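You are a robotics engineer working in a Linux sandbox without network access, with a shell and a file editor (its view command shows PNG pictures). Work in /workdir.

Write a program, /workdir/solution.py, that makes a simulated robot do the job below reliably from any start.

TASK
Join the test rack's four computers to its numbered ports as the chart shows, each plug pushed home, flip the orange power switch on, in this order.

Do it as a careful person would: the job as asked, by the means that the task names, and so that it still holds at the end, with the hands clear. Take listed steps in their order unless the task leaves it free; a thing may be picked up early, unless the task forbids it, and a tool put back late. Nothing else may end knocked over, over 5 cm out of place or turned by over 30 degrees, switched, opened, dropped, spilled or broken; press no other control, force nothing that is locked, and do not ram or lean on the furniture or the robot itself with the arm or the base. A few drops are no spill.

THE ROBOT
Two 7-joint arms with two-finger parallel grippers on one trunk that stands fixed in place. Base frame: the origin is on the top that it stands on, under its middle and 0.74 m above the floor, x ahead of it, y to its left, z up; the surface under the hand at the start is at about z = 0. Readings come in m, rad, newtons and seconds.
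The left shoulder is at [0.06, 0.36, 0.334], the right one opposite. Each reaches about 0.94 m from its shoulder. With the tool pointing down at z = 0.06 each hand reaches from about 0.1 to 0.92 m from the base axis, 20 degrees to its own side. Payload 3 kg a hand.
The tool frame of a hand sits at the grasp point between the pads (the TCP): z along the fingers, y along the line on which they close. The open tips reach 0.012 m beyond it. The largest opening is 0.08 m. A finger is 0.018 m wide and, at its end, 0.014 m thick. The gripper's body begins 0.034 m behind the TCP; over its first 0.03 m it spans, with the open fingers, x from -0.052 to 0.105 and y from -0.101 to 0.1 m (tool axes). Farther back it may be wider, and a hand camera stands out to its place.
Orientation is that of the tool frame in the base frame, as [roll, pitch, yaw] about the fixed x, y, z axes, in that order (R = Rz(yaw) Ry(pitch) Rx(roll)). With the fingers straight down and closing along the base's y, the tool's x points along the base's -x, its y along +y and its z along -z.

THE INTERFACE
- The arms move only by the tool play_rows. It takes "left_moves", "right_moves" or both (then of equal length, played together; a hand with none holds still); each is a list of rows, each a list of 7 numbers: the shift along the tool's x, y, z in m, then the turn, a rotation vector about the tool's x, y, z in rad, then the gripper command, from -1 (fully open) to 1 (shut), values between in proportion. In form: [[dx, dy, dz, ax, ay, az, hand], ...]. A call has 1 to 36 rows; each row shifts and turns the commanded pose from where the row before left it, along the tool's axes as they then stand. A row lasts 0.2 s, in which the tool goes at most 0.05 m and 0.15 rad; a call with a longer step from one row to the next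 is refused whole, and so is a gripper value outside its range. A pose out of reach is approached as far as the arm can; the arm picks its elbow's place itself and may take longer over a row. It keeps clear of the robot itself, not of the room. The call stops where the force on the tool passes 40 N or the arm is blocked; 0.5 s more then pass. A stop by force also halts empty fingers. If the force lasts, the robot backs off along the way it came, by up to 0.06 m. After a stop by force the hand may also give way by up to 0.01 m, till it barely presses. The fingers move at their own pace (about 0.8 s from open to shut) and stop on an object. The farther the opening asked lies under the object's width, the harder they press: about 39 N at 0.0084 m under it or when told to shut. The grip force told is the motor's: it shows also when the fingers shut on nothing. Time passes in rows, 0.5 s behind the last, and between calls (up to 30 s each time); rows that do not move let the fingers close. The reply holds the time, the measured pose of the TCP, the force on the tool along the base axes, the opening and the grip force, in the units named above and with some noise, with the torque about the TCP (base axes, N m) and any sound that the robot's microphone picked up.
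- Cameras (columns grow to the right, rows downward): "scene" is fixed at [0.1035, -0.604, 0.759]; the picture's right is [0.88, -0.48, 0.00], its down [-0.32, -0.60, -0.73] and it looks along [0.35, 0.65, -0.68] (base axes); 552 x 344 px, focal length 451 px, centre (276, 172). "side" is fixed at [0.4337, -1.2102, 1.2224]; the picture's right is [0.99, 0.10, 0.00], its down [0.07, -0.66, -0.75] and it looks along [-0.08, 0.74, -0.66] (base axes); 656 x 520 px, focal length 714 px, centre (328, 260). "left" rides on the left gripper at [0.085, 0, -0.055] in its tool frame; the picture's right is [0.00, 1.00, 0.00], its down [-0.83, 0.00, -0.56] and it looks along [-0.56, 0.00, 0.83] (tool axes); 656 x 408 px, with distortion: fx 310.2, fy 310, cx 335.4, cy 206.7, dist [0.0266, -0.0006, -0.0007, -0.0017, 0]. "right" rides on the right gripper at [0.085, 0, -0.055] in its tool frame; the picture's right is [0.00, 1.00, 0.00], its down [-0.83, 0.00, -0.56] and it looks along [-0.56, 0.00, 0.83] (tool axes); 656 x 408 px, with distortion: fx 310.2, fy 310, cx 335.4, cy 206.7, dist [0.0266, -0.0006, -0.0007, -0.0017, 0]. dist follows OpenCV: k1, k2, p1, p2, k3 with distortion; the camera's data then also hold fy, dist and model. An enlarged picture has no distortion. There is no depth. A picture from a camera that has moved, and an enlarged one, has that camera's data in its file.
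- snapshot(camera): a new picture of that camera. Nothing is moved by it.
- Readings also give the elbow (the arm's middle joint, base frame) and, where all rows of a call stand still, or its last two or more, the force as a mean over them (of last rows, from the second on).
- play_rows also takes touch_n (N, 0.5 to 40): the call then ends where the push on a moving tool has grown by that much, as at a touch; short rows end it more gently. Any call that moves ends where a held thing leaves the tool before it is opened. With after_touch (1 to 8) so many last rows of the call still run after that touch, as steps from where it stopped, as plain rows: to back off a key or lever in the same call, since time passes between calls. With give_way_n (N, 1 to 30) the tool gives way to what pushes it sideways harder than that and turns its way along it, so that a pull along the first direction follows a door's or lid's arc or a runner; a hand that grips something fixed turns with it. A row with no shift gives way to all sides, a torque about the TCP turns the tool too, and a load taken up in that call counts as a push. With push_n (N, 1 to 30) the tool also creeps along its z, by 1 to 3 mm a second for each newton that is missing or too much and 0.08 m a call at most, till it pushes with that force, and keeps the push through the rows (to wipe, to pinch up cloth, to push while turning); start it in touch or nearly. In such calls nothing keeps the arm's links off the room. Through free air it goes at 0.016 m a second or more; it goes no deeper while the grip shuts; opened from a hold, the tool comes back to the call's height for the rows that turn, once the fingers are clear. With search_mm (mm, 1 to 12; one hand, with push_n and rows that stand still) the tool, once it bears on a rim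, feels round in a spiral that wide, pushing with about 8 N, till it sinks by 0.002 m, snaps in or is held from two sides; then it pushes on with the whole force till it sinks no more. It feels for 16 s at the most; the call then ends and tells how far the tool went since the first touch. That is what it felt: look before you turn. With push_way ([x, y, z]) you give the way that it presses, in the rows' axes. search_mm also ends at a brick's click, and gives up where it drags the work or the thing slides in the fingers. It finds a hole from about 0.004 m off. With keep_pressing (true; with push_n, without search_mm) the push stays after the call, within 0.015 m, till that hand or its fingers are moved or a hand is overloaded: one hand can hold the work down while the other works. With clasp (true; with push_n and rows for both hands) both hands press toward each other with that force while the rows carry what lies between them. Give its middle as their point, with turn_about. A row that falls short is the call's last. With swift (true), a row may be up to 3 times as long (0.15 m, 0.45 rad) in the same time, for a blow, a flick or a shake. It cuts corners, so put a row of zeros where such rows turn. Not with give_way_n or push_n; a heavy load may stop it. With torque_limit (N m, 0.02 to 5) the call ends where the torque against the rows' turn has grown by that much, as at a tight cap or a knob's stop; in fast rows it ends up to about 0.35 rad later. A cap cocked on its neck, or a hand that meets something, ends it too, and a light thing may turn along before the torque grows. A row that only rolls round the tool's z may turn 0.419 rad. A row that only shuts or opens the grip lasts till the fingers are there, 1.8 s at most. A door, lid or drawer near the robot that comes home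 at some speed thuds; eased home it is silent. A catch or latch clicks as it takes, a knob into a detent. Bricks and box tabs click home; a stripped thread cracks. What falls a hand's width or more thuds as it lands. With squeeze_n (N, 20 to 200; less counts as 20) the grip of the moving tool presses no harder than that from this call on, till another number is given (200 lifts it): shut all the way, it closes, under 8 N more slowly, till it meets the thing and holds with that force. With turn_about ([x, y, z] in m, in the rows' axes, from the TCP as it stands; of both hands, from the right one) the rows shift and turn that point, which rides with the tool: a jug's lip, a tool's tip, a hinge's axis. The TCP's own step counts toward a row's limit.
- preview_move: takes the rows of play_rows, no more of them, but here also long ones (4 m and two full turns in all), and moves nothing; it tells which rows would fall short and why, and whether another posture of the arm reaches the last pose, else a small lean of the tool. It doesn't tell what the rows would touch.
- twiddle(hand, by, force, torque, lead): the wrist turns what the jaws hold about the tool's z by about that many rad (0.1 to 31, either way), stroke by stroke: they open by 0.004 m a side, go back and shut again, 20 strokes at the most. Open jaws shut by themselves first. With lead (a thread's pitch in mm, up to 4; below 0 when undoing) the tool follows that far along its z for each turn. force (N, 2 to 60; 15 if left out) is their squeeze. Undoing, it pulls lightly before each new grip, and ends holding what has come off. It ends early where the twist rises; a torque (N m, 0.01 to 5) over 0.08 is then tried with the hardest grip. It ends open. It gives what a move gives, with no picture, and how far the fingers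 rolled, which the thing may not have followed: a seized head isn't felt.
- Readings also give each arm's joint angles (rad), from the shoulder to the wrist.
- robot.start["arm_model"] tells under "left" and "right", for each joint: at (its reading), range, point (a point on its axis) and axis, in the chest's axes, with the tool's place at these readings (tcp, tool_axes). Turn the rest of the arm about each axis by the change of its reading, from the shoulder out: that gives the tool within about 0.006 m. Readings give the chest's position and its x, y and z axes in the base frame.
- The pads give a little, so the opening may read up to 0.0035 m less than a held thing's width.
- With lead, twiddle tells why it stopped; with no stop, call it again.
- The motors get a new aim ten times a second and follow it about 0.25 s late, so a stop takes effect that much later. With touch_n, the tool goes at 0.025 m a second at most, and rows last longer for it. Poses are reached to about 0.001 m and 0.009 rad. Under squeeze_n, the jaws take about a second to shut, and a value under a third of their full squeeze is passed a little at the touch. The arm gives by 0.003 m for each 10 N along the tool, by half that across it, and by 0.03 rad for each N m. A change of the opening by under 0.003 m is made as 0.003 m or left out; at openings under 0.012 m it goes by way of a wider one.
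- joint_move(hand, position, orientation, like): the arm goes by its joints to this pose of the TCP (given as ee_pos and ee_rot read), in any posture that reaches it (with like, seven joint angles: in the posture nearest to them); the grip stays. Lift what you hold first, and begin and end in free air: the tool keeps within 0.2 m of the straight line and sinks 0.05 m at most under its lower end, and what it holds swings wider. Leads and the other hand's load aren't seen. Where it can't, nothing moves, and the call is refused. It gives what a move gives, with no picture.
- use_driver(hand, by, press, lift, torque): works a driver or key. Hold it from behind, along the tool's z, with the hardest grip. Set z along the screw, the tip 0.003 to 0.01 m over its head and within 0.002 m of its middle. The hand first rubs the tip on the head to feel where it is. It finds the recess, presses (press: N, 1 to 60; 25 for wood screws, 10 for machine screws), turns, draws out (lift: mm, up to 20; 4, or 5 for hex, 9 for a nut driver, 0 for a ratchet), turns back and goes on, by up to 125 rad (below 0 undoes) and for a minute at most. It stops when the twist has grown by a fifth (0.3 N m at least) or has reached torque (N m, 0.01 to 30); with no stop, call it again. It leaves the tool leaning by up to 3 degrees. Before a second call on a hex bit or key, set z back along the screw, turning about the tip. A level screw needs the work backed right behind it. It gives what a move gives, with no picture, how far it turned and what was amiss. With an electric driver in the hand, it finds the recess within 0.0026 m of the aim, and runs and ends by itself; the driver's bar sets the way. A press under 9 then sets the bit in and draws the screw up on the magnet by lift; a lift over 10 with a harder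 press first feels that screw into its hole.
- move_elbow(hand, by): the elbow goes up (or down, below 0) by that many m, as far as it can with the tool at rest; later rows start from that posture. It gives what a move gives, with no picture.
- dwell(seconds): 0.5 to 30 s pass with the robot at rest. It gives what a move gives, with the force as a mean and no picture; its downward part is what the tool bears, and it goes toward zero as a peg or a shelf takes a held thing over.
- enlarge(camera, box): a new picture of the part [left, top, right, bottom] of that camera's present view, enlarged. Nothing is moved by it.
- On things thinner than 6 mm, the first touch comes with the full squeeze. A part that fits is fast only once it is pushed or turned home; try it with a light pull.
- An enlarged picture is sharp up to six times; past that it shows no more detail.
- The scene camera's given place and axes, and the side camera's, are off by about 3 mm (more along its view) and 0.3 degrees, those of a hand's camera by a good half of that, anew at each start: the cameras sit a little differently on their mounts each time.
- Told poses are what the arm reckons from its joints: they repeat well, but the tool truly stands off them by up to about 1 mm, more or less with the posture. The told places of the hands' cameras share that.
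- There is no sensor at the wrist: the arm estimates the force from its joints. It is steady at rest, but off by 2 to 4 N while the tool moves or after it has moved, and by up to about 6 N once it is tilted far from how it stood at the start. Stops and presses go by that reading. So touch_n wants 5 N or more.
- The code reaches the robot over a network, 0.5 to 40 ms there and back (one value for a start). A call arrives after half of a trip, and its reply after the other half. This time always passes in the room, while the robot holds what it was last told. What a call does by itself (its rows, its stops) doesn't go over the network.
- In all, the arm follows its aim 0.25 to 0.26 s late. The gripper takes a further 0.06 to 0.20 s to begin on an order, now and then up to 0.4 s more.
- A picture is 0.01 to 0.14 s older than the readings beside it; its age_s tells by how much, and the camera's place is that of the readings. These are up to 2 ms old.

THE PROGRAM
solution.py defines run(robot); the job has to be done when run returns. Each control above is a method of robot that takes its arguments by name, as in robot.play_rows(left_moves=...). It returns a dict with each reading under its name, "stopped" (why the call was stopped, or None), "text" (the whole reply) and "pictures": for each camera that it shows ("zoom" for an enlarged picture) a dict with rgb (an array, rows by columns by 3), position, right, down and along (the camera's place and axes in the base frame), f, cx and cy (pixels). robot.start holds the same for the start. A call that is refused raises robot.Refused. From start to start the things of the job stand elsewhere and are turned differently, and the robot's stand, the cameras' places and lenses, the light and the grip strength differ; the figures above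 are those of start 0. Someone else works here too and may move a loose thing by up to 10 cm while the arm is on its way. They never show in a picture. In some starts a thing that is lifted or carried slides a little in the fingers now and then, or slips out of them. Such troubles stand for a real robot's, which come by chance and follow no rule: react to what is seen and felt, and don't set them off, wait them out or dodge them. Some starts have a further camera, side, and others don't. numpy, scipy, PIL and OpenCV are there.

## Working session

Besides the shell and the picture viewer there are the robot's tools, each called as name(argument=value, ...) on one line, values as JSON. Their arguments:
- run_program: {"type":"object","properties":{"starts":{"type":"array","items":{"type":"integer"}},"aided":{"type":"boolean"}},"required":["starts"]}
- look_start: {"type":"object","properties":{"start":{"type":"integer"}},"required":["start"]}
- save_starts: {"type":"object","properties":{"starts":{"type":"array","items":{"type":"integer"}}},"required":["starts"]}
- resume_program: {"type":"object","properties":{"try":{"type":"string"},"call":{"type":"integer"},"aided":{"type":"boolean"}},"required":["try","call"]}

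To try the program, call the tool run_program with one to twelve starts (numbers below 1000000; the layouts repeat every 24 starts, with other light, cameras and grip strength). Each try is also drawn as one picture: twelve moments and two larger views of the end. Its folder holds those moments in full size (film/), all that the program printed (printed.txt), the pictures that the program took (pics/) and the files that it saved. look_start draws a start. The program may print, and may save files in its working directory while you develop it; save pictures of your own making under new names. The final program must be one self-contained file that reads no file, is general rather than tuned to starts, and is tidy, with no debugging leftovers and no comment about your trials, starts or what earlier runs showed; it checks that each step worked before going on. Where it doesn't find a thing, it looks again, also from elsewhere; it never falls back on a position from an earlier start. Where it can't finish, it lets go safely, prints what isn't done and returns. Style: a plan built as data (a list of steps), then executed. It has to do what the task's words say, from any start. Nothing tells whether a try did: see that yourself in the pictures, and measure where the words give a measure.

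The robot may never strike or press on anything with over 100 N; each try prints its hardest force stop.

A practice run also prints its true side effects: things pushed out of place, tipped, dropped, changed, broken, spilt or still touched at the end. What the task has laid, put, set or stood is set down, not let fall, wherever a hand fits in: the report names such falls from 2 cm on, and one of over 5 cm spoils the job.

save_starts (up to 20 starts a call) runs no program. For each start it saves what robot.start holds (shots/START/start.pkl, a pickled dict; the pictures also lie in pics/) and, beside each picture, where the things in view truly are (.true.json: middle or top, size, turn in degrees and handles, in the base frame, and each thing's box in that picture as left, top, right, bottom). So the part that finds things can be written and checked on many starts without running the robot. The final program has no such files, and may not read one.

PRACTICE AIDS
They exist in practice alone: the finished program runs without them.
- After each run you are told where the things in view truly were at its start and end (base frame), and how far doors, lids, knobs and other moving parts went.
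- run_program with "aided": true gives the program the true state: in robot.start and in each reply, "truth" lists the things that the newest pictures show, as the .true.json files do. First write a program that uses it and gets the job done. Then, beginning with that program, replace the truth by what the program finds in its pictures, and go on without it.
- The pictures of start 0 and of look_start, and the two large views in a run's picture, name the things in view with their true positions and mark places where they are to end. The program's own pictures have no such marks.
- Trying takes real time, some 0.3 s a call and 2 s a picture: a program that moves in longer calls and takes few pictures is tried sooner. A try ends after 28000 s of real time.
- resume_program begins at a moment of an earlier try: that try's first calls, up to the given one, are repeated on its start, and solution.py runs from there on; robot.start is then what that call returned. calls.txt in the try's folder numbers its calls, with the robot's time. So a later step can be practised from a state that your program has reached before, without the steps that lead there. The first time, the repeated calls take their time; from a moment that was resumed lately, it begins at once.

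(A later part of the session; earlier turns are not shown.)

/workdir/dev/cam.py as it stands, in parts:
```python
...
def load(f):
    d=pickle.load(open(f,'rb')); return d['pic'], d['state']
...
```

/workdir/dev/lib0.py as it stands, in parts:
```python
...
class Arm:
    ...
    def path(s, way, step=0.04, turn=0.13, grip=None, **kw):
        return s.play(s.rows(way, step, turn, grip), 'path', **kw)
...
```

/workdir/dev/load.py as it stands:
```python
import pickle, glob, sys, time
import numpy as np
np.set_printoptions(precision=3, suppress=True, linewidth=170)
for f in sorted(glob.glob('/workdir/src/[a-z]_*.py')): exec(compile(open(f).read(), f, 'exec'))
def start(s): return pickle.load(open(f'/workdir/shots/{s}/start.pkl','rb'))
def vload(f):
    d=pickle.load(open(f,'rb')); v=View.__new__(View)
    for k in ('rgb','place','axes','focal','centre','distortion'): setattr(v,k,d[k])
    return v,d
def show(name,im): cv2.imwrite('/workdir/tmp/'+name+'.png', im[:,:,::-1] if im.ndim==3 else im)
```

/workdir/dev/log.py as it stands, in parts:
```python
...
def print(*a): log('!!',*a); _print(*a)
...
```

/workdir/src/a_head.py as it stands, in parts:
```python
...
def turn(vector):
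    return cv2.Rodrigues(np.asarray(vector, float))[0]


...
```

View /workdir/runs/033_start47/film.png

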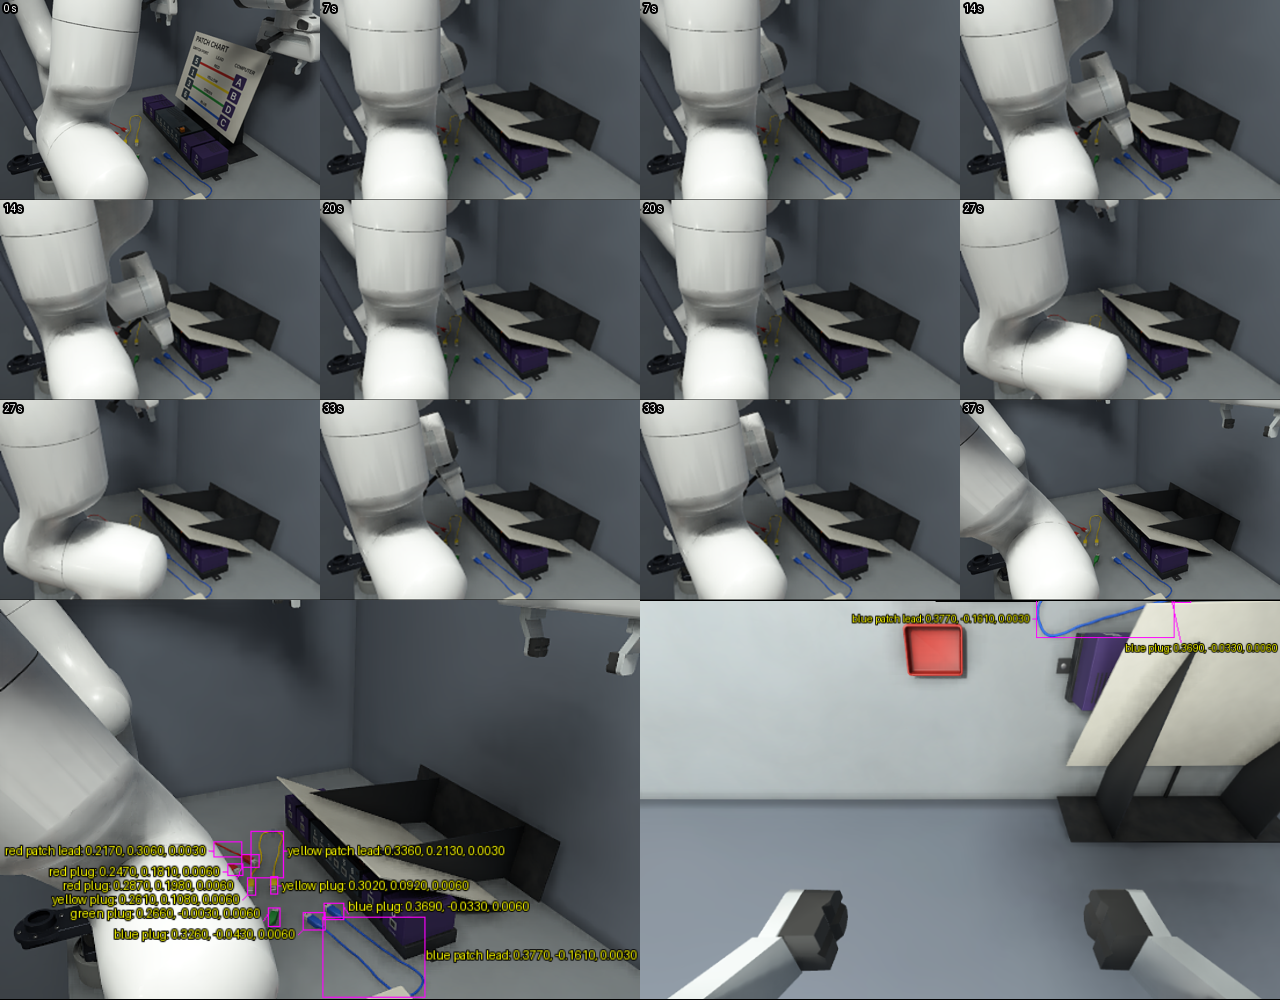

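```bash
cd /workdir && python - <<'EOF'
exec(open('dev/load.py').read())
import json
for s in range(24):
    st=start(s)
    t=[x for c in ('scene','side','right','left') for x in (json.load(open(f'shots/{s}/pics/000_{c}.true.json')) if glob.glob(f'shots/{s}/pics/000_{c}.true.json') else [])if isinstance(x,dict) and 'chart' in x.get('name','')]
    if not t:
        j=json.load(open(f'shots/{s}/pics/000_scene.true.json')); 
        if s==0: print(type(j), list(j)[:5])
        t=[x for x in (j['things'] if 'things' in j else []) if 'chart' in x['name']]
    print(s,np.round(st['right_ee_pos'],3),np.round(st['left_ee_pos'],3),{k:v for k,v in t[0].items() if k!='name'} if t else None)
a=[cv2.resize(cv2.imread(f'runs/033_start47/pics/000_{c}.png'),(656,408)) for c in ('scene','side','right','left')]
cv2.imwrite('tmp/m.png',np.vstack([np.hstack(a[:2]),np.hstack(a[2:])]))
EOF
head -8 runs/033_start47/calls.txt | cut -c1-300
```

```text
<class 'dict'> ['time_s', 'things']
0 [ 0.539 -0.21   0.35 ] [0.551 0.294 0.394] {'centre': [0.644, -0.033, 0.187], 'size': [0.42, 0.125, 0.374], 'yaw': -91.0, 'tilt': 0, 'foot_top_z': [0.0, 0.374], 'box': [296, 26, 490, 263]}
1 [ 0.612 -0.154  0.349] [0.617 0.326 0.401] {'centre': [0.641, 0.123, 0.187], 'size': [0.42, 0.125, 0.374], 'yaw': -90.0, 'tilt': 0, 'foot_top_z': [0.0, 0.374], 'box': [275, 19, 394, 220]}
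2 [ 0.632 -0.151  0.371] [0.591 0.328 0.44 ] {'centre': [0.619, 0.062, 0.187], 'size': [0.42, 0.125, 0.374], 'yaw': -90.0, 'tilt': 0, 'foot_top_z': [0.0, 0.374], 'box': [303, 56, 458, 207]}
3 [ 0.557 -0.141  0.407] [0.492 0.326 0.353] {'centre': [0.618, -0.032, 0.187], 'size': [0.42, 0.125, 0.374], 'yaw': -91.0, 'tilt': 0, 'foot_top_z': [0.0, 0.374], 'box': [314, 82, 468, 304]}
4 [ 0.509 -0.184  0.412] [0.444 0.276 0.341] {'centre': [0.616, 0.089, 0.187], 'size': [0.42, 0.125, 0.374], 'yaw': -89.0, 'tilt': 0, 'foot_top_z': [0.0, 0.374], 'box': [339, 11, 479, 257]}
5 [ 0.537 -0.095  0.36 ] [0.386 0.348 0.388] {'centre': [0.635, 0.086, 0.187], 'size': [0.42, 0.125, 0.374], 'yaw': -94.0, 'tilt': 0, 'foot_top_z': [0.0, 0.374], 'box': [299, 35, 460, 268]}
6 [ 0.515 -0.197  0.383] [0.476 0.196 0.447] {'centre': [0.607, -0.003, 0.187], 'size': [0.42, 0.125, 0.374], 'yaw': -92.0, 'tilt': 0, 'foot_top_z': [0.0, 0.374], 'box': [391, 55, 552, 344]}
7 [ 0.503 -0.179  0.388] [0.587 0.281 0.391] {'centre': [0.639, 0.106, 0.187], 'size': [0.42, 0.125, 0.374], 'yaw': -90.0, 'tilt': 0, 'foot_top_z': [0.0, 0.374], 'box': [292, 82, 429, 267]}
8 [ 0.617 -0.104  0.436] [0.43  0.352 0.411] {'centre': [0.651, 0.055, 0.187], 'size': [0.42, 0.125, 0.374], 'yaw': -89.0, 'tilt': 0, 'foot_top_z': [0.0, 0.374], 'box': [330, 88, 493, 320]}
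9 [ 0.578 -0.328  0.349] [0.528 0.225 0.428] {'centre': [0.619, 0.119, 0.187], 'size': [0.42, 0.125, 0.374], 'yaw': -90.0, 'tilt': 0, 'foot_top_z': [0.0, 0.374], 'box': [228, 11, 364, 217]}
10 [ 0.619 -0.158  0.385] [0.577 0.324 0.418] {'centre': [0.625, 0.008, 0.187], 'size': [0.42, 0.125, 0.374], 'yaw': -91.0, 'tilt': 0, 'foot_top_z': [0.0, 0.374], 'box': [293, 67, 441, 286]}
11 [ 0.521 -0.185  0.448] [0.626 0.3   0.388] {'centre': [0.642, 0.023, 0.187], 'size': [0.42, 0.125, 0.374], 'yaw': -92.0, 'tilt': 0, 'foot_top_z': [0.0, 0.374], 'box': [334, 54, 519, 314]}
12 [0.593 0.045 0.372] [0.499 0.468 0.401] {'centre': [0.636, 0.205, 0.187], 'size': [0.42, 0.125, 0.374], 'yaw': -88.0, 'tilt': 0, 'foot_top_z': [0.0, 0.374], 'box': [291, 47, 430, 251]}
13 [ 0.526 -0.193  0.439] [0.59  0.304 0.375] {'centre': [0.636, 0.088, 0.187], 'size': [0.42, 0.125, 0.374], 'yaw': -93.0, 'tilt': 0, 'foot_top_z': [0.0, 0.374], 'box': [305, 77, 441, 292]}
14 [ 0.53  -0.219  0.444] [0.629 0.305 0.439] {'centre': [0.627, -0.085, 0.187], 'size': [0.42, 0.125, 0.374], 'yaw': -97.0, 'tilt': 0, 'foot_top_z': [0.0, 0.374], 'box': [316, 16, 495, 299]}
15 [ 0.61  -0.311  0.405] [0.589 0.189 0.389] {'centre': [0.601, 0.106, 0.187], 'size': [0.42, 0.125, 0.374], 'yaw': -88.0, 'tilt': 0, 'foot_top_z': [0.0, 0.374], 'box': [251, 62, 361, 239]}
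16 [ 0.5   -0.158  0.422] [0.539 0.356 0.369] {'centre': [0.624, 0.059, 0.187], 'size': [0.42, 0.125, 0.374], 'yaw': -96.0, 'tilt': 0, 'foot_top_z': [0.0, 0.374], 'box': [288, 8, 449, 246]}
17 [ 0.501 -0.215  0.388] [0.506 0.217 0.423] {'centre': [0.559, -0.089, 0.187], 'size': [0.42, 0.125, 0.374], 'yaw': -90.0, 'tilt': 0, 'foot_top_z': [0.0, 0.374], 'box': [288, 9, 484, 278]}
18 [ 0.486 -0.001  0.43 ] [0.461 0.407 0.446] {'centre': [0.645, 0.145, 0.187], 'size': [0.42, 0.125, 0.374], 'yaw': -92.0, 'tilt': 0, 'foot_top_z': [0.0, 0.374], 'box': [294, 64, 451, 275]}
19 [ 0.532 -0.29   0.352] [0.494 0.214 0.35 ] {'centre': [0.635, -0.095, 0.187], 'size': [0.42, 0.125, 0.374], 'yaw': -87.0, 'tilt': 0, 'foot_top_z': [0.0, 0.374], 'box': [241, 1, 418, 207]}
20 [ 0.634 -0.288  0.409] [0.615 0.193 0.38 ] {'centre': [0.633, -0.039, 0.187], 'size': [0.42, 0.125, 0.374], 'yaw': -88.0, 'tilt': 0, 'foot_top_z': [0.0, 0.374], 'box': [269, 39, 435, 288]}
21 [ 0.561 -0.291  0.432] [0.572 0.227 0.406] {'centre': [0.617, 0.075, 0.187], 'size': [0.42, 0.125, 0.374], 'yaw': -90.0, 'tilt': 0, 'foot_top_z': [0.0, 0.374], 'box': [207, 3, 359, 217]}
22 [ 0.534 -0.207  0.37 ] [0.487 0.314 0.396] {'centre': [0.635, 0.131, 0.187], 'size': [0.42, 0.125, 0.374], 'yaw': -92.0, 'tilt': 0, 'foot_top_z': [0.0, 0.374], 'box': [295, 86, 431, 293]}
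23 [ 0.611 -0.206  0.385] [0.467 0.299 0.443] {'centre': [0.612, 0.045, 0.187], 'size': [0.42, 0.125, 0.374], 'yaw': -91.0, 'tilt': 0, 'foot_top_z': [0.0, 0.374], 'box': [266, 31, 428, 277]}
1 2.0 s play_rows
2 3.1 s play_rows
3 4.3 s joint_move
4 6.7 s joint_move
5 6.7 s snapshot
6 10.8 s joint_move
7 10.8 s snapshot
8 13.7 s joint_move
```

View /workdir/tmp/m.png

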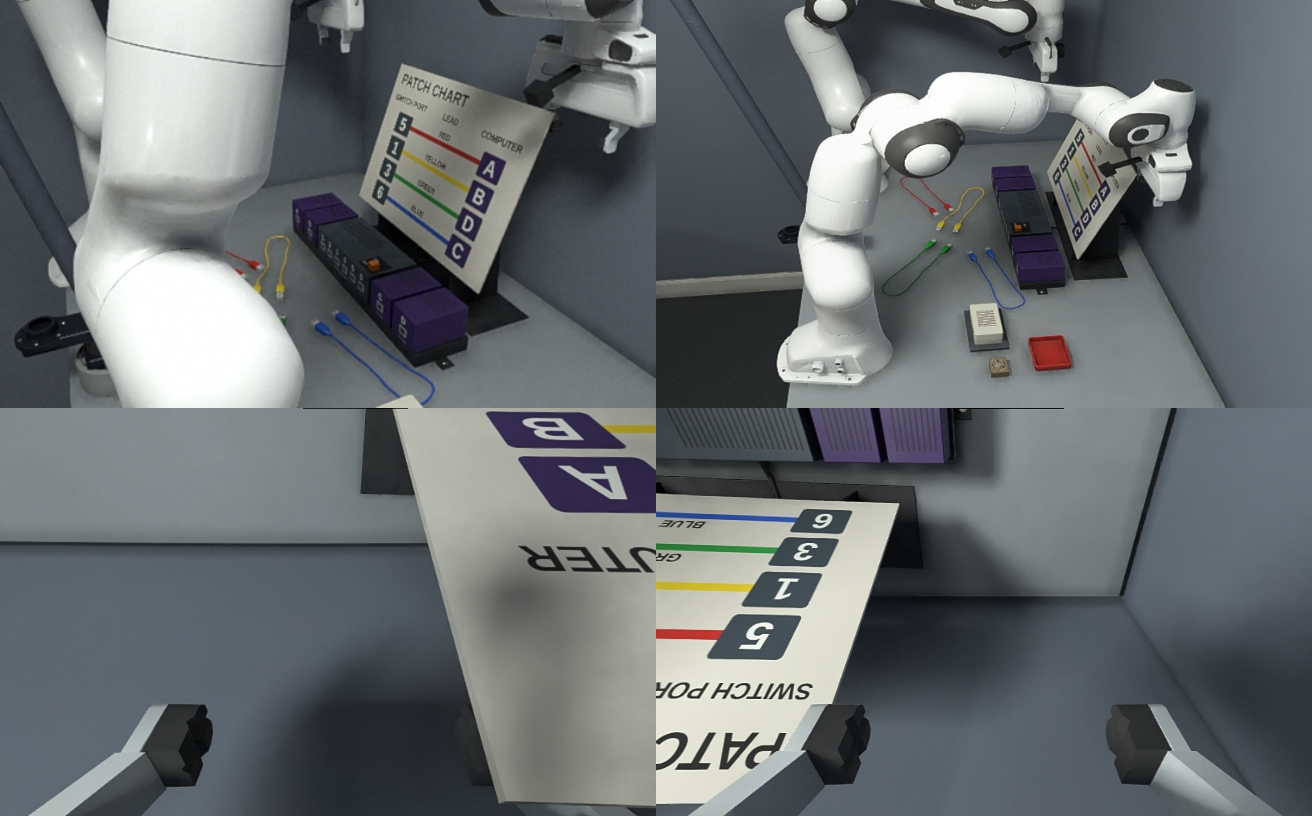

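```bash
cd /workdir && python - <<'EOF'
exec(open('dev/load.py').read())
import json,os
seen=set()
for d in sorted(glob.glob('runs/*_start*')):
    s=int(d.split('start')[1])
    if s in seen or s<24: continue
    seen.add(s)
    try:
        o=[]
        for c in ('right','left'):
            j=json.load(open(f'{d}/pics/000_{c}.json'))
            p=np.array(j['position']); o.append(p+[0.085,0,-0.055])
        print(s,s%24,*np.round(o,3), np.round(start(s%24)['right_ee_pos'],3))
    except Exception as e: print(s,e)
print(json.load(open('runs/033_start47/pics/000_right.json')))
print(json.load(open('shots/23/pics/000_side.true.json')))
EOF
```

```text
25 1 [ 0.579 -0.159  0.36 ] [0.593 0.278 0.36 ] [ 0.612 -0.154  0.349]
26 2 [ 0.498 -0.182  0.401] [0.549 0.255 0.362] [ 0.632 -0.151  0.371]
27 3 [ 0.561 -0.174  0.363] [0.511 0.246 0.38 ] [ 0.557 -0.141  0.407]
29 5 [ 0.478 -0.083  0.357] [0.516 0.336 0.345] [ 0.537 -0.095  0.36 ]
31 7 [ 0.54  -0.117  0.397] [0.495 0.243 0.377] [ 0.503 -0.179  0.388]
32 8 [ 0.481 -0.053  0.358] [0.493 0.364 0.396] [ 0.617 -0.104  0.436]
33 9 [ 0.577 -0.25   0.349] [0.597 0.179 0.4  ] [ 0.578 -0.328  0.349]
34 10 [ 0.504 -0.146  0.371] [0.556 0.282 0.405] [ 0.619 -0.158  0.385]
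35 11 [ 0.661 -0.159  0.413] [0.484 0.33  0.41 ] [ 0.521 -0.185  0.448]
36 12 [ 0.481 -0.051  0.363] [0.429 0.517 0.343] [0.593 0.045 0.372]
37 13 [ 0.636 -0.126  0.422] [0.523 0.287 0.361] [ 0.526 -0.193  0.439]
39 15 [ 0.604 -0.211  0.427] [0.474 0.198 0.4  ] [ 0.61  -0.311  0.405]
40 16 [ 0.518 -0.116  0.366] [0.563 0.312 0.354] [ 0.5   -0.158  0.422]
42 18 [0.581 0.043 0.404] [0.474 0.468 0.427] [ 0.486 -0.001  0.43 ]
43 19 [ 0.55  -0.318  0.403] [0.619 0.193 0.417] [ 0.532 -0.29   0.352]
44 20 [ 0.626 -0.313  0.431] [0.673 0.193 0.394] [ 0.634 -0.288  0.409]
45 21 [ 0.57  -0.256  0.377] [0.595 0.3   0.39 ] [ 0.561 -0.291  0.432]
46 22 [ 0.593 -0.208  0.429] [0.473 0.249 0.377] [ 0.534 -0.207  0.37 ]
47 23 [ 0.661 -0.196  0.349] [0.544 0.363 0.408] [ 0.611 -0.206  0.385]
{'position': [0.5762, -0.1963, 0.4039], 'right': [-0.0015, 1.0, -0.0018], 'down': [0.8275, 0.0022, 0.5616], 'along': [0.5616, -0.0007, -0.8275], 'f': 310.2, 'cx': 335.4, 'cy': 206.7, 'fy': 310.0, 'dist': [0.0266, -0.0006, -0.0007, -0.0017, 0], 'model': 'radial', 'age_s': 0.043}
{'time_s': 0.0, 'things': [{'name': 'red patch lead', 'centre': [0.217, 0.306, 0.003], 'corners': [[0.167, 0.376, 0.002], [0.238, 0.201, 0.006], [0.279, 0.218, 0.006], [0.201, 0.391, 0.002]], 'top_z': 0.006, 'box': [290, 239, 324, 275]}, {'name': 'red plug', 'centre': [0.247, 0.181, 0.006], 'size': [0.014, 0.012, 0.047], 'yaw': -157.0, 'tilt': 90, 'foot_top_z': [0.0, 0.012], 'box': [307, 274, 316, 286]}, {'name': 'red plug', 'centre': [0.287, 0.198, 0.006], 'size': [0.014, 0.012, 0.047], 'yaw': -157.0, 'tilt': 90, 'foot_top_z': [0.0, 0.012], 'box': [323, 271, 332, 283]}, {'name': 'yellow patch lead', 'centre': [0.336, 0.213, 0.003], 'corners': [[0.268, 0.128, 0.006], [0.309, 0.112, 0.006], [0.388, 0.29, 0.002], [0.361, 0.3, 0.002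]], 'top_z': 0.006, 'box': [318, 258, 368, 295]}, {'name': 'yellow plug', 'centre': [0.261, 0.108, 0.006], 'size': [0.014, 0.012, 0.047], 'yaw': 159.0, 'tilt': 90, 'foot_top_z': [0.0, 0.012], 'box': [307, 290, 319, 302]}, {'name': 'yellow plug', 'centre': [0.302, 0.092, 0.006], 'size': [0.014, 0.012, 0.047], 'yaw': 159.0, 'tilt': 90, 'foot_top_z': [0.0, 0.012], 'box': [323, 295, 334, 307]}, {'name': 'green patch lead', 'centre': [0.175, -0.093, 0.003], 'corners': [[0.113, -0.151, 0.002], [0.146, -0.173, 0.002], [0.253, -0.02, 0.006], [0.217, 0.005, 0.006]], 'top_z': 0.006, 'box': [234, 319, 304, 368]}, {'name': 'green plug', 'centre': [0.23, 0.023, 0.006], 'size': [0.014, 0.012, 0.047], 'yaw': -35.0, 'tilt': 90, 'foot_top_z': [0.0, 0.012], 'box': [289, 309, 305, 321]}, {'name': 'green plug', 'centre': [0.266, -0.003, 0.006], 'size': [0.014, 0.012, 0.047], 'yaw': -35.0, 'tilt': 90, 'foot_top_z': [0.0, 0.012], 'box': [303, 316, 318, 328]}, {'name': 'blue patch lead', 'centre': [0.377, -0.161, 0.003], 'corners': [[0.332, -0.064, 0.006], [0.377, -0.25, 0.002], [0.418, -0.236, 0.002], [0.374, -0.054, 0.006]], 'top_z': 0.006, 'box': [335, 338, 372, 400]}, {'name': 'blue plug', 'centre': [0.326, -0.043, 0.006], 'size': [0.014, 0.012, 0.047], 'yaw': 16.0, 'tilt': 90, 'foot_top_z': [0.0, 0.012], 'box': [330, 327, 338, 341]}, {'name': 'blue plug', 'centre': [0.369, -0.033, 0.006], 'size': [0.014, 0.012, 0.047], 'yaw': 14.0, 'tilt': 90, 'foot_top_z': [0.0, 0.012], 'box': [348, 325, 356, 339]}, {'name': 'orange power switch', 'centre': [0.436, -0.021, 0.089], 'handles': [[0.436, -0.021, 0.091]], 'moves': 'slides', 'axis': [1.0, 0.0, 0.0], 'now': 0.0, 'shut_open': [0.0, 0.016], 'box': [380, 298, 386, 306]}, {'name': 'patch chart', 'centre': [0.612, 0.045, 0.187], 'size': [0.42, 0.125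, 0.374], 'yaw': -91.0, 'tilt': 0, 'foot_top_z': [0.0, 0.374], 'box': [429, 178, 488, 380]}]}
```

save_starts(starts=[47,71,95,119,143,167,191,215,41,65,89,113,137,161,30,54,78,102,126,150])

```text
shots/47: start.pkl, pics/000_scene.true.json, pics/000_right.true.json, pics/000_left.true.json, pics/000_side.true.json
shots/71: start.pkl, pics/000_scene.true.json, pics/000_right.true.json, pics/000_left.true.json, pics/000_side.true.json
shots/95: start.pkl, pics/000_scene.true.json, pics/000_right.true.json, pics/000_left.true.json, pics/000_side.true.json
shots/119: start.pkl, pics/000_scene.true.json, pics/000_right.true.json, pics/000_left.true.json, pics/000_side.true.json
shots/143: start.pkl, pics/000_scene.true.json, pics/000_right.true.json, pics/000_left.true.json, pics/000_side.true.json
shots/167: start.pkl, pics/000_scene.true.json, pics/000_right.true.json, pics/000_left.true.json, pics/000_side.true.json
shots/191: start.pkl, pics/000_scene.true.json, pics/000_right.true.json, pics/000_left.true.json, pics/000_side.true.json
shots/215: start.pkl, pics/000_scene.true.json, pics/000_right.true.json, pics/000_left.true.json, pics/000_side.true.json
shots/41: start.pkl, pics/000_scene.true.json, pics/000_right.true.json, pics/000_left.true.json, pics/000_side.true.json
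shots/65: start.pkl, pics/000_scene.true.json, pics/000_right.true.json, pics/000_left.true.json, pics/000_side.true.json
shots/89: start.pkl, pics/000_scene.true.json, pics/000_right.true.json, pics/000_left.true.json, pics/000_side.true.json
shots/113: start.pkl, pics/000_scene.true.json, pics/000_right.true.json, pics/000_left.true.json, pics/000_side.true.json
shots/137: start.pkl, pics/000_scene.true.json, pics/000_right.true.json, pics/000_left.true.json, pics/000_side.true.json
shots/161: start.pkl, pics/000_scene.true.json, pics/000_right.true.json, pics/000_left.true.json, pics/000_side.true.json
shots/30: start.pkl, pics/000_scene.true.json, pics/000_right.true.json, pics/000_left.true.json, pics/000_side.true.json
shots/54: start.pkl, pics/000_scene.true.json, pics/000_right.true.json, pics/000_left.true.json, pics/000_side.true.json
shots/78: start.pkl, pics/000_scene.true.json, pics/000_right.true.json, pics/000_left.true.json, pics/000_side.true.json
shots/102: start.pkl, pics/000_scene.true.json, pics/000_right.true.json, pics/000_left.true.json, pics/000_side.true.json
shots/126: start.pkl, pics/000_scene.true.json, pics/000_right.true.json, pics/000_left.true.json, pics/000_side.true.json
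shots/150: start.pkl, pics/000_scene.true.json, pics/000_right.true.json, pics/000_left.true.json, pics/000_side.true.json
```

```bash
cd /workdir && python - <<'EOF'
exec(open('dev/load.py').read())
import json,os
def chart(s):
    for c in ('scene','side','right','left'):
        f=f'shots/{s}/pics/000_{c}.true.json'
        if os.path.exists(f):
            for t in json.load(open(f))['things']:
                if 'chart' in t['name']: return t
rows=[]
for s in sorted(map(int,os.listdir('shots'))):
    st=start(s); t=chart(s)
    R=turn([0,0,np.radians(t['yaw']+90)]); c=np.array(t['centre'])*[1,1,0]
    r,l=[(np.array(st[k+'_ee_pos'])-c)@R for k in ('right','left')]
    print(s,s%24,t['centre'][:2],t['yaw'],'R',r,'L',l,np.round(st['right_ee_rot'],2),'side' in st['pictures'], '<<<' if any(p[0]>0.02 and p[2]<0.39 and abs(p[1])<0.29 for p in (r,l)) else '')
cv2.imwrite('tmp/m.png',cv2.resize(cv2.imread('shots/47/pics/000_side.png')[60:420,300:620],None,fx=3,fy=3,interpolation=cv2.INTER_CUBIC))
EOF
```

```text
0 0 [0.644, -0.033] -91.0 R [-0.102 -0.179  0.35 ] L [-0.099  0.325  0.395] [-3.14  0.   -3.13] True 
1 1 [0.641, 0.123] -90.0 R [-0.029 -0.277  0.349] L [-0.024  0.203  0.401] [-3.14  0.   -3.14] True 
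2 2 [0.619, 0.062] -90.0 R [ 0.013 -0.213  0.371] L [-0.028  0.266  0.44 ] [-3.14  0.    3.14] True 
3 3 [0.618, -0.032] -91.0 R [-0.059 -0.11   0.407] L [-0.132  0.356  0.353] [3.14 0.   3.14] True 
4 4 [0.616, 0.089] -89.0 R [-0.112 -0.271  0.412] L [-0.169  0.19   0.341] [3.14 0.   3.14] True 
5 5 [0.635, 0.086] -94.0 R [-0.086 -0.187  0.36 ] L [-0.267  0.244  0.388] [ 3.14 -0.    3.14] True 
6 6 [0.607, -0.003] -92.0 R [-0.085 -0.197  0.383] L [-0.137  0.194  0.447] [ 3.14  0.   -3.14] True 
7 7 [0.639, 0.106] -90.0 R [-0.136 -0.285  0.388] L [-0.052  0.175  0.391] [ 3.14  0.   -3.14] True 
8 8 [0.651, 0.055] -89.0 R [-0.037 -0.158  0.436] L [-0.216  0.3    0.411] [ 3.14  0.   -3.14] True 
9 9 [0.619, 0.119] -90.0 R [-0.041 -0.447  0.349] L [-0.091  0.106  0.428] [ 3.14  0.   -3.14] True 
10 10 [0.625, 0.008] -91.0 R [-0.003 -0.166  0.385] L [-0.054  0.315  0.418] [-3.14  0.    3.14] True 
11 11 [0.642, 0.023] -92.0 R [-0.114 -0.212  0.448] L [-0.025  0.276  0.388] [3.14 0.   3.14] True 
12 12 [0.636, 0.205] -88.0 R [-0.049 -0.159  0.372] L [-0.128  0.268  0.401] [3.14 0.   3.14] True 
13 13 [0.636, 0.088] -93.0 R [-0.095 -0.287  0.439] L [-0.057  0.214  0.375] [-3.14 -0.   -3.14] True 
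14 14 [0.627, -0.085] -97.0 R [-0.079 -0.145  0.444] L [-0.045  0.388  0.439] [-3.14  0.    3.14] True 
15 15 [0.601, 0.106] -88.0 R [-0.006 -0.417  0.405] L [-0.009  0.083  0.389] [-3.14  0.    3.14] True 
16 16 [0.624, 0.059] -96.0 R [-0.101 -0.228  0.422] L [-0.116  0.286  0.369] [-3.14 -0.    3.14] True 
17 17 [0.559, -0.089] -90.0 R [-0.058 -0.126  0.388] L [-0.053  0.306  0.423] [-3.14  0.    3.14] True 
18 18 [0.645, 0.145] -92.0 R [-0.154 -0.152  0.43 ] L [-0.193  0.255  0.446] [-3.14  0.    3.14] True 
19 19 [0.635, -0.095] -87.0 R [-0.113 -0.189  0.352] L [-0.125  0.316  0.349] [3.14 0.   3.14] True 
20 20 [0.633, -0.039] -88.0 R [-0.007 -0.249  0.409] L [-0.01   0.232  0.38 ] [3.14 0.   3.14] True 
21 21 [0.617, 0.075] -90.0 R [-0.056 -0.366  0.432] L [-0.045  0.152  0.406] [ 3.14  0.   -3.14] True 
22 22 [0.635, 0.131] -92.0 R [-0.089 -0.341  0.37 ] L [-0.154  0.178  0.396] [ 3.14  0.   -3.14] True 
23 23 [0.612, 0.045] -91.0 R [ 0.003 -0.251  0.385] L [-0.15   0.252  0.443] [-3.14  0.    3.14] True 
29 5 [0.635, 0.086] -94.0 R [-0.145 -0.177  0.357] L [-0.135  0.242  0.345] [ 3.14  0.   -3.14] True 
30 6 [0.607, -0.003] -92.0 R [-0.111 -0.176  0.451] L [-0.038  0.221  0.391] [3.14 0.   3.14] True 
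32 8 [0.651, 0.056] -89.0 R [-0.171 -0.106  0.358] L [-0.153  0.311  0.396] [-3.14  0.   -3.14] True 
34 10 [0.625, 0.008] -91.0 R [-0.116 -0.156  0.371] L [-0.074  0.273  0.406] [ 3.14 -0.    3.14] True 
41 17 [0.559, -0.089] -90.0 R [ 0.04  -0.255  0.419] L [-0.099  0.243  0.355] [-3.14  0.   -3.14] True 
47 23 [0.612, 0.045] -91.0 R [ 0.053 -0.242  0.349] L [-0.073  0.317  0.408] [ 3.14  0.   -3.14] True <<<
54 6 [0.607, -0.003] -91.0 R [-0.113 -0.281  0.413] L [-0.143  0.134  0.36 ] [3.14 0.   3.14] True 
65 17 [0.559, -0.089] -90.0 R [ 0.012 -0.212  0.366] L [0.038 0.353 0.344] [ 3.14  0.   -3.14] True 
71 23 [0.612, 0.045] -91.0 R [-0.065 -0.164  0.347] L [-0.145  0.164  0.371] [-3.14  0.   -3.14] True 
78 6 [0.607, -0.003] -92.0 R [-0.038 -0.238  0.423] L [-0.034  0.21   0.371] [-3.14  0.   -3.14] True 
89 17 [0.559, -0.089] -90.0 R [-0.055 -0.122  0.435] L [-0.063  0.327  0.403] [-3.14  0.    3.14] True 
95 23 [0.612, 0.045] -91.0 R [-0.002 -0.222  0.36 ] L [-0.087  0.227  0.387] [ 3.14 -0.    3.14] True 
102 6 [0.607, -0.003] -92.0 R [-0.077 -0.202  0.413] L [-0.05   0.23   0.351] [-3.14  0.    3.14] True 
113 17 [0.559, -0.089] -90.0 R [ 0.037 -0.142  0.401] L [-0.03   0.269  0.39 ] [ 3.14  0.   -3.14] True 
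119 23 [0.612, 0.045] -91.0 R [ 0.019 -0.287  0.41 ] L [-0.107  0.245  0.417] [3.14 0.   3.14] True 
126 6 [0.607, -0.003] -92.0 R [-0.075 -0.194  0.427] L [-0.111  0.155  0.38 ] [-3.14  0.   -3.14] True 
137 17 [0.559, -0.089] -90.0 R [-0.075 -0.184  0.415] L [0.01  0.303 0.377] [3.14 0.   3.14] True 
143 23 [0.612, 0.045] -91.0 R [-0.02  -0.178  0.407] L [-0.045  0.269  0.342] [-3.14  0.   -3.14] True 
150 6 [0.607, -0.003] -91.0 R [-0.12  -0.258  0.449] L [0.036 0.24  0.415] [-3.14  0.   -3.14] True 
161 17 [0.559, -0.089] -90.0 R [ 0.057 -0.151  0.381] L [0.056 0.268 0.349] [-3.14  0.   -3.14] True <<<
167 23 [0.612, 0.045] -91.0 R [-0.064 -0.16   0.398] L [-0.079  0.292  0.35 ] [-3.14 -0.   -3.14] True 
191 23 [0.612, 0.045] -91.0 R [-0.101 -0.157  0.425] L [-0.154  0.183  0.366] [-3.14  0.   -3.14] True 
215 23 [0.612, 0.045] -91.0 R [ 0.028 -0.28   0.428] L [-0.14   0.204  0.423] [-3.14 -0.   -3.14] True 
```

View /workdir/tmp/m.png

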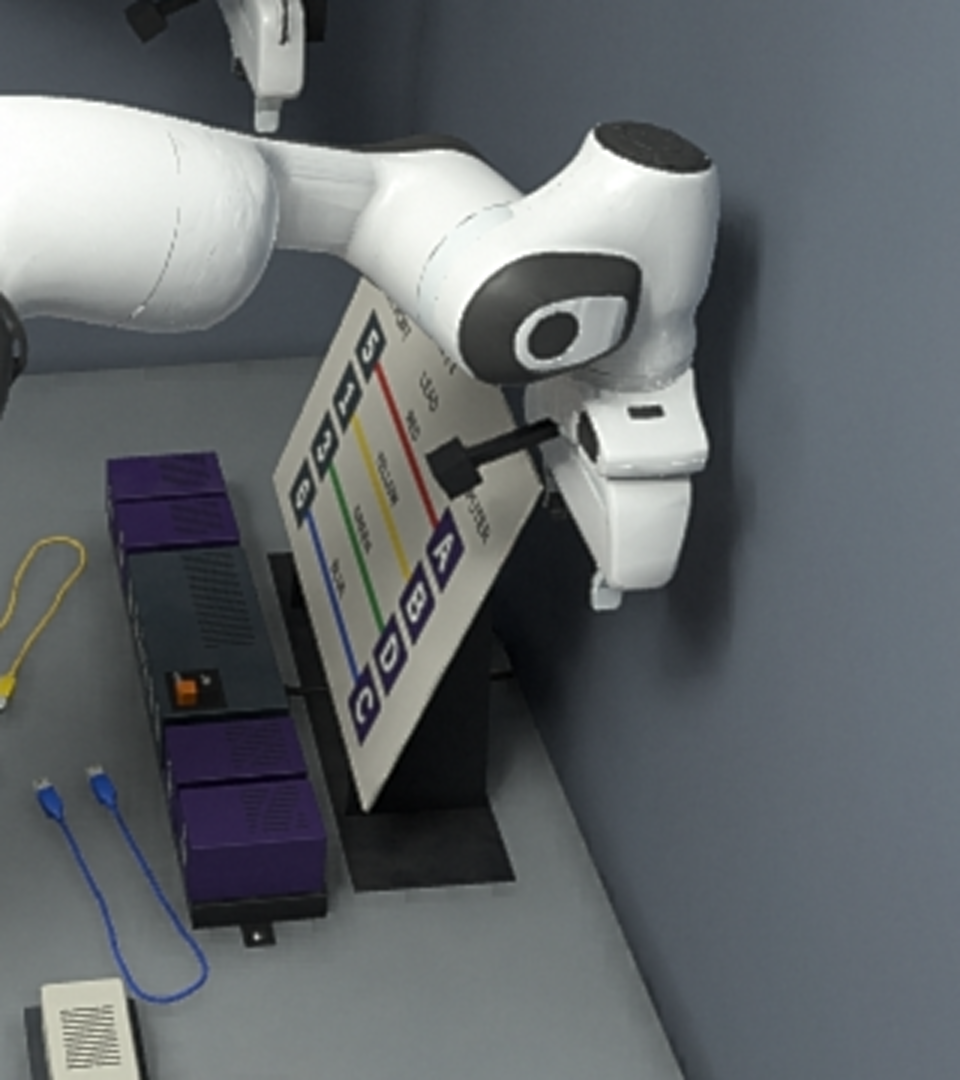

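```bash
cd /workdir && grep -n "REFUSED\|^> take\|!!\|next_move" runs/033_start36/log.txt | cut -c1-330 | head -70; echo; grep -n -B22 -A22 "fell short" runs/033_start35/log.txt | cut -c1-330 | head -60
```

```text
34:> take g(265,155|56|0.95) right [. .] G(sk0.0 t0.05 r0.00 a-3 o25)
61:< next_move M(0.08 r(241,305|-89|0.97) -> r(217,306|-97|0.97) carry)
63:< next_move M(0.21 b(320,-9|114|0.96) -> b(260,-55|140|0.96) stroke)
76:< next_move M(0.08 r(241,305|-89|0.96) -> r(217,306|-97|0.96) carry)
78:< next_move M(0.15 b(276,-53|-6|0.70) -> b(271,11|15|0.70) carry)
79:> take b(276,-53|-6|0.70) right [. .] G(sk0.0 t0.05 r0.00 a-3 o25)
83:!! make room: the blue plug does not lie as it was seen
89:< next_move M(0.08 r(241,304|-89|0.95) -> r(217,305|-97|0.95) carry)
91:< next_move M(0.10 r(241,304|-89|0.95) -> r(178,315|-110|0.95) carry)
93:< next_move M(0.14 r(241,304|-89|0.95) -> r(206,332|-102|0.95) carry)
95:< next_move M(0.15 r(241,304|-89|0.95) -> r(205,283|-100|0.95) carry)
97:< next_move M(0.16 r(241,304|-89|0.95) -> r(162,335|-119|0.95) carry)
99:< next_move M(0.17 r(241,304|-89|0.95) -> r(161,296|-113|0.95) carry)
101:< next_move M(0.14 r(241,304|-89|0.95) -> r(234,340|-92|0.95) carry)
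103:< next_move M(0.20 r(241,304|-89|0.95) -> r(185,351|-113|0.95) carry)
105:< next_move M(0.20 r(241,304|-89|0.95) -> r(211,258|-97|0.95) carry)
106:> take r(241,304|-89|0.95) right [. .] G(sk0.4 t0.05 r-0.12 a-3 o33 REV)
108:  REFUSED r joint_move was refused: it found no way there; nothing moved [0.241 0.308 0.074] [ 1.23  0.83  0.08  1.48  0.    0.95 -0.71]
126:< next_move M(0.18 b(263,-49|143|0.73) -> b(243,-35|143|0.73) carry)
127:> take b(263,-49|143|0.73) right [. .] G(sk0.2 t0.05 r0.00 a-3 o29)
146:< next_move M(0.15 b(245,-35|149|0.97) -> b(237,-49|154|0.97) carry)
147:> take b(245,-35|149|0.97) right [. .] G(sk0.0 t0.05 r0.00 a0 o25)
166:< next_move M(0.08 r(287,302|-76|0.93) -> r(264,298|-84|0.93) carry)
167:> take r(287,302|-76|0.93) right [. .] G(sk0.0 t0.05 r-0.12 a-3 o25)
186:< next_move M(0.06 y(284,223|-108|0.94) -> y(262,232|-116|0.94) carry)
187:> take y(284,223|-108|0.94) right [. .] G(sk0.0 t0.05 r0.00 a-3 o25)
206:< next_move M(0.16 y(326,209|-111|0.95) -> y(298,209|-119|0.95) carry)
207:> take y(326,209|-111|0.95) right [. .] G(sk-0.4 t0.05 r0.12 a-3 o33)
226:< next_move M(0.23 b(358,12|120|0.97) -> b(298,-47|149|0.97) stroke)
244:> take y(298,209|-131|0.86) right [. .] G(sk0.0 t0.05 r0.00 a-3 o25 REV)
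270:> take b(274,-8|139|0.96) right [. .] G(sk0.0 t0.05 r0.00 a-3 o25)
297:< next_move M(0.12 r(264,295|-80|0.95) -> r(248,293|-85|0.95) carry)
298:> take r(264,295|-80|0.95) right [. .] G(sk0.4 t0.05 r-0.12 a-3 o33 REV)
317:> take r(249,292|-68|0.97) right [. .] G(sk0.4 t0.45 r0.00 a-3 o29 REV)
319:  REFUSED r joint_move was refused: it found no way there; nothing moved [0.246 0.297 0.074] [ 0.97  1.02  0.62  1.32 -0.9   1.37 -0.56]
320:  REFUSED r joint_move was refused: it found no way there; nothing moved [0.246 0.297 0.074] [ 0.79  1.18  0.96  1.3  -1.2   1.54 -0.48]
321:  REFUSED r joint_move was refused: it found no way there; nothing moved [0.246 0.297 0.074] [ 1.21  0.92  0.25  1.34 -0.6   1.24 -0.67]
322:  REFUSED r joint_move was refused: it found no way there; nothing moved [0.246 0.297 0.074] [ 1.47  0.9  -0.12  1.36 -0.3   1.16 -0.81]
323:  REFUSED r joint_move was refused: it found no way there; nothing moved [0.246 0.297 0.074] [ 1.72  0.95 -0.45  1.37  0.    1.13 -0.97]
324:  REFUSED r joint_move was refused: it found no way there; nothing moved [0.246 0.297 0.074] [ 1.91  1.07 -0.75  1.36  0.3   1.16 -1.12]
325:!! plug the red lead into its computer: the arm finds no way to that pose
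331:> take r(250,291|-68|0.94) right [. .] G(sk0.2 t0.45 r0.00 a-3 o25 REV)
334:  REFUSED r joint_move was refused: it found no way there; nothing moved [0.247 0.296 0.074] [ 0.79  1.26  1.03  1.2  -1.2   1.64 -0.33]
335:  REFUSED r joint_move was refused: it found no way there; nothing moved [0.247 0.296 0.074] [ 0.94  1.09  0.7   1.22 -0.9   1.48 -0.4 ]
336:  REFUSED r joint_move was refused: it found no way there; nothing moved [0.247 0.296 0.074] [ 1.15  0.98  0.34  1.24 -0.6   1.36 -0.51]
337:  REFUSED r joint_move was refused: it found no way there; nothing moved [0.247 0.296 0.074] [ 1.4   0.94 -0.03  1.26 -0.3   1.28 -0.64]
339:  REFUSED r joint_move was refused: it found no way there; nothing moved [0.247 0.296 0.074] [ 1.64  0.98 -0.38  1.27  0.    1.25 -0.79]
340:  REFUSED r joint_move was refused: it found no way there; nothing moved [0.247 0.296 0.074] [ 1.84  1.09 -0.69  1.26  0.3   1.28 -0.94]
341:!! plug the red lead into its computer: the arm finds no way to that pose
347:< next_move M(0.09 r(249,292|-69|0.98) -> r(254,280|-69|0.98) carry)
348:> take r(249,292|-69|0.98) right [. .] G(sk0.2 t0.05 r0.12 a-3 o29 REV)
369:> take r(256,281|-59|0.98) right [. .] G(sk0.4 t0.45 r0.12 a-3 o29 REV)
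371:  REFUSED r joint_move was refused: it found no way there; nothing moved [0.251 0.285 0.074] [ 1.04  0.84  0.42  1.56 -0.9   1.09 -0.58]
372:  REFUSED r joint_move was refused: it found no way there; nothing moved [0.251 0.285 0.074] [ 0.78  0.99  0.8   1.54 -1.2   1.29 -0.48]
374:  REFUSED r joint_move was refused: it found no way there; nothing moved [0.259 0.28  0.168] [ 1.16  0.63  0.21  1.59 -0.43  1.1  -0.23]
375:  REFUSED r joint_move was refused: it found no way there; nothing moved [0.259 0.279 0.168] [ 1.3   0.61  0.03  1.6  -0.29  1.06 -0.31]
376:  REFUSED r joint_move was refused: it found no way there; nothing moved [0.251 0.285 0.074] [ 1.87  0.89 -0.59  1.62  0.    0.85 -1.04]
377:  REFUSED r joint_move was refused: it found no way there; nothing moved [0.259 0.279 0.168] [ 1.66  0.72 -0.5   1.5   0.29  1.2  -0.63]
378:!! plug the red lead into its computer: the arm finds no way to that pose
384:< next_move M(0.09 r(255,281|-59|0.97) -> r(249,291|-59|0.97) carry)
385:> take r(255,281|-59|0.97) right [. .] G(sk0.2 t0.05 r0.12 a-3 o29 REV)
404:> take r(252,290|-60|0.97) right [. .] G(sk0.2 t0.45 r-0.12 a-3 o25 REV)
406:  REFUSED r joint_move was refused: it found no way there; nothing moved [0.249 0.296 0.074] [ 0.8   1.3   1.05  1.13 -1.2   1.7  -0.53]
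407:  REFUSED r joint_move was refused: it found no way there; nothing moved [0.249 0.296 0.074] [ 0.94  1.13  0.73  1.15 -0.9   1.55 -0.6 ]
408:  REFUSED r joint_move was refused: it found no way there; nothing moved [0.249 0.296 0.074] [ 1.13  1.02  0.37  1.18 -0.6   1.43 -0.7 ]
409:  REFUSED r joint_move was refused: it found no way there; nothing moved [0.249 0.296 0.074] [ 1.36  0.98  0.01  1.2  -0.3   1.35 -0.83]
410:  REFUSED r joint_move was refused: it found no way there; nothing moved [0.249 0.296 0.074] [ 1.6   1.01 -0.35  1.2   0.    1.32 -0.97]
412:  REFUSED r joint_move was refused: it found no way there; nothing moved [0.249 0.296 0.074] [ 1.79  1.11 -0.67  1.2   0.3   1.35 -1.11]
413:!! plug the red lead into its computer: the arm finds no way to that pose
419:< next_move M(0.09 r(253,290|-60|0.96) -> r(247,301|-60|0.96) carry)

26-  PIC v008_loose_plugs b(378,17,6|74,90) b(334,50,6|70,87) g(233,90,6|119,90) g(194,70,6|120,90) r(260,162,6|-114,90) r(219,190,6|-114,90) y(361,160,6|-85,90) y(318,158,6|-83,88)
27-< loose_plugs [b(378,16|75|0.97) y(361,160|-85|0.95) b(334,50|71|0.97) y(318,158|-83|0.95) r(259,162|-114|0.95) g(233,90|118|0.93) r(219,190|-114|0.94) g(194,70|121|0.92)]
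28-< lies_on_top False
29-> plug_in_early green 9
30-  23 r joint 315.2 65.4 269.5 F 2 -2 0 w80.0 [0.3, 0.1, 0.6, 2.1, 0.3, 1.2, 0.8] 
31-  PIC v009_loose_plugs b(378,17,6|74,90) b(334,50,6|70,87) g(233,90,6|119,90) g(194,70,6|120,90) r(260,162,6|-114,90) r(219,190,6|-114,90) y(361,160,6|-85,90) y(318,158,6|-83,88)
32-< loose_plugs [b(378,16|75|0.98) y(361,160|-85|0.96) b(334,50|71|0.97) y(319,158|-83|0.95) r(260,162|-114|0.95) g(233,90|118|0.93) r(219,190|-115|0.94) g(195,70|121|0.92)]
33-< lies_on_top False
34-> make_room
35-  25 r joint 315.2 65.4 269.5 F 2 -2 0 w80.0 [0.3, 0.1, 0.6, 2.1, 0.3, 1.2, 0.8] 
36-  PIC v010_loose_plugs b(378,17,6|74,90) b(334,50,6|70,87) g(233,90,6|119,90) g(194,70,6|120,90) r(260,162,6|-114,90) r(219,190,6|-114,90) y(361,160,6|-85,90) y(318,158,6|-83,88)
37-< loose_plugs [b(378,16|75|0.97) y(361,160|-84|0.96) b(334,50|71|0.97) y(319,158|-83|0.95) r(260,162|-114|0.95) g(233,90|118|0.92) r(219,190|-115|0.94) g(195,70|121|0.92)]
38-< next_move M(0.10 r(219,190|-115|0.94) -> r(173,222|-133|0.94) carry)
39-> take r(219,190|-115|0.94) right [. .] G(sk-0.4 t0.45 r-0.12 a-3 o33)
40-  35 r play_ 315.2 65.4 269.5 F 2 -2 0 w33.2  
41-  40 r joint 224.1 195.5 73.7 F -0 -2 -1 w33.2 [1.1, 0.7, 0.1, 1.8, 0.3, 1.1, -2.9] 
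42-  PIC v011_take b(378,17,6|74,90) b(334,50,6|70,87) g(233,90,6|119,90) g(194,70,6|120,90) r(260,162,6|-114,90) r(219,190,6|-114,90) y(361,160,6|-85,90) y(318,158,6|-83,88)
43-  42 r play_ 223.7 194.1 50.3 F 0 -2 1 w33.2  
44-  44 r play_ 223.2 194.4 19.6 F 1 -2 -0 w33.2  
45-  45 r play_ 223.2 194.5 20.0 F 0 -1 1 w12.6  
46-  46 r play_ 222.5 193.9 39.1 F -0 -3 -1 w12.6  
47-  49 r play_ 186.5 218.7 39.8 F 1 -2 -1 w12.6   right hand out of reach, approached as far as the arm can: row 10 (row 10: the arm would meet the robot's body; short by 0.005 m and 0.035 rad)
48:!! make room: a move fell short
49-  50 r play_ 186.4 218.3 73.6 F 2 -1 -1 w12.6  
50-  REFUSED r joint_move was refused: it found no way there; nothing moved [0.179 0.224 0.074] [ 1.01  0.66  0.29  1.85  0.3   0.9  -2.54]
51-  REFUSED r joint_move was refused: it found no way there; nothing moved [0.183 0.221 0.078] [ 0.91  0.67  0.38  1.86  0.21  0.9  -2.51]
52-  REFUSED r joint_move was refused: it found no way there; nothing moved [0.179 0.224 0.074] [ 1.39  0.64 -0.13  1.83  0.6   0.99 -2.72]
53-  REFUSED r joint_move was refused: it found no way there; nothing moved [0.185 0.22  0.08 ] [ 0.95  0.65  0.33  1.85  0.24  0.92 -2.55]
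54-  REFUSED r joint_move was refused: it found no way there; nothing moved [0.185 0.22  0.08 ] [ 0.89  0.67  0.41  1.86  0.19  0.91 -2.51]
55-  52 r joint 185.8 219.0 80.2 F 0 -2 -2 w12.6 [0.9, 0.7, 0.3, 1.9, 0.2, 0.9, -2.6] 
56-  REFUSED r joint_move was refused: it found no way there; nothing moved [0.185 0.22  0.08 ] [ 0.82  0.69  0.48  1.86  0.12  0.91 -2.47]
57-  52 r play_ 186.2 219.2 74.3 F -1 -2 2 w12.6  
58-  56 r play_ 186.6 219.3 20.2 F 0 -2 1 w12.6  
59-  57 r play_ 186.5 219.3 20.1 F 0 -1 1 w20.6  
60-  58 r play_ 187.3 218.9 33.7 F 1 -1 -1 w20.6  
61-  59 r play_ 186.9 218.8 33.8 F 1 -2 -1 w35.6  
62-  60 r play_ 187.2 218.7 73.7 F 1 -4 -2 w35.6  
63-> make_room
64-  65 r joint 285.8 -34.9 270.0 F 1 -3 -2 w35.6 [0.9, -0.2, -0.1, 2.4, 0.3, 1.2, 0.7] 
65-  66 r play_ 285.8 -34.8 270.0 F 1 -3 -2 w80.0  
66-  PIC v012_loose_plugs b(378,17,6|74,90) b(334,50,6|70,87) g(233,90,6|119,90) g(194,70,6|120,90) r(259,161,6|-115,90) r(176,214,6|-144,90) y(361,160,6|-85,90) y(319,157,6|-83,88)
67-< loose_plugs [b(379,17|74|0.97) y(361,160|-87|0.94) b(334,50|71|0.95) y(319,158|-83|0.94) r(260,161|-114|0.92) g(234,90|119|0.94) g(195,70|120|0.93) r(177,214|-143|0.93)]
68-< next_move M(0.06 r(177,214|-143|0.93) -> r(168,228|-149|0.93) carry)
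69-> take r(177,214|-143|0.93) right [. .] G(sk-0.4 t0.45 r-0.12 a-3 o33)
70-  75 r play_ 285.8 -34.8 269.9 F 1 -3 -2 w33.4  
```

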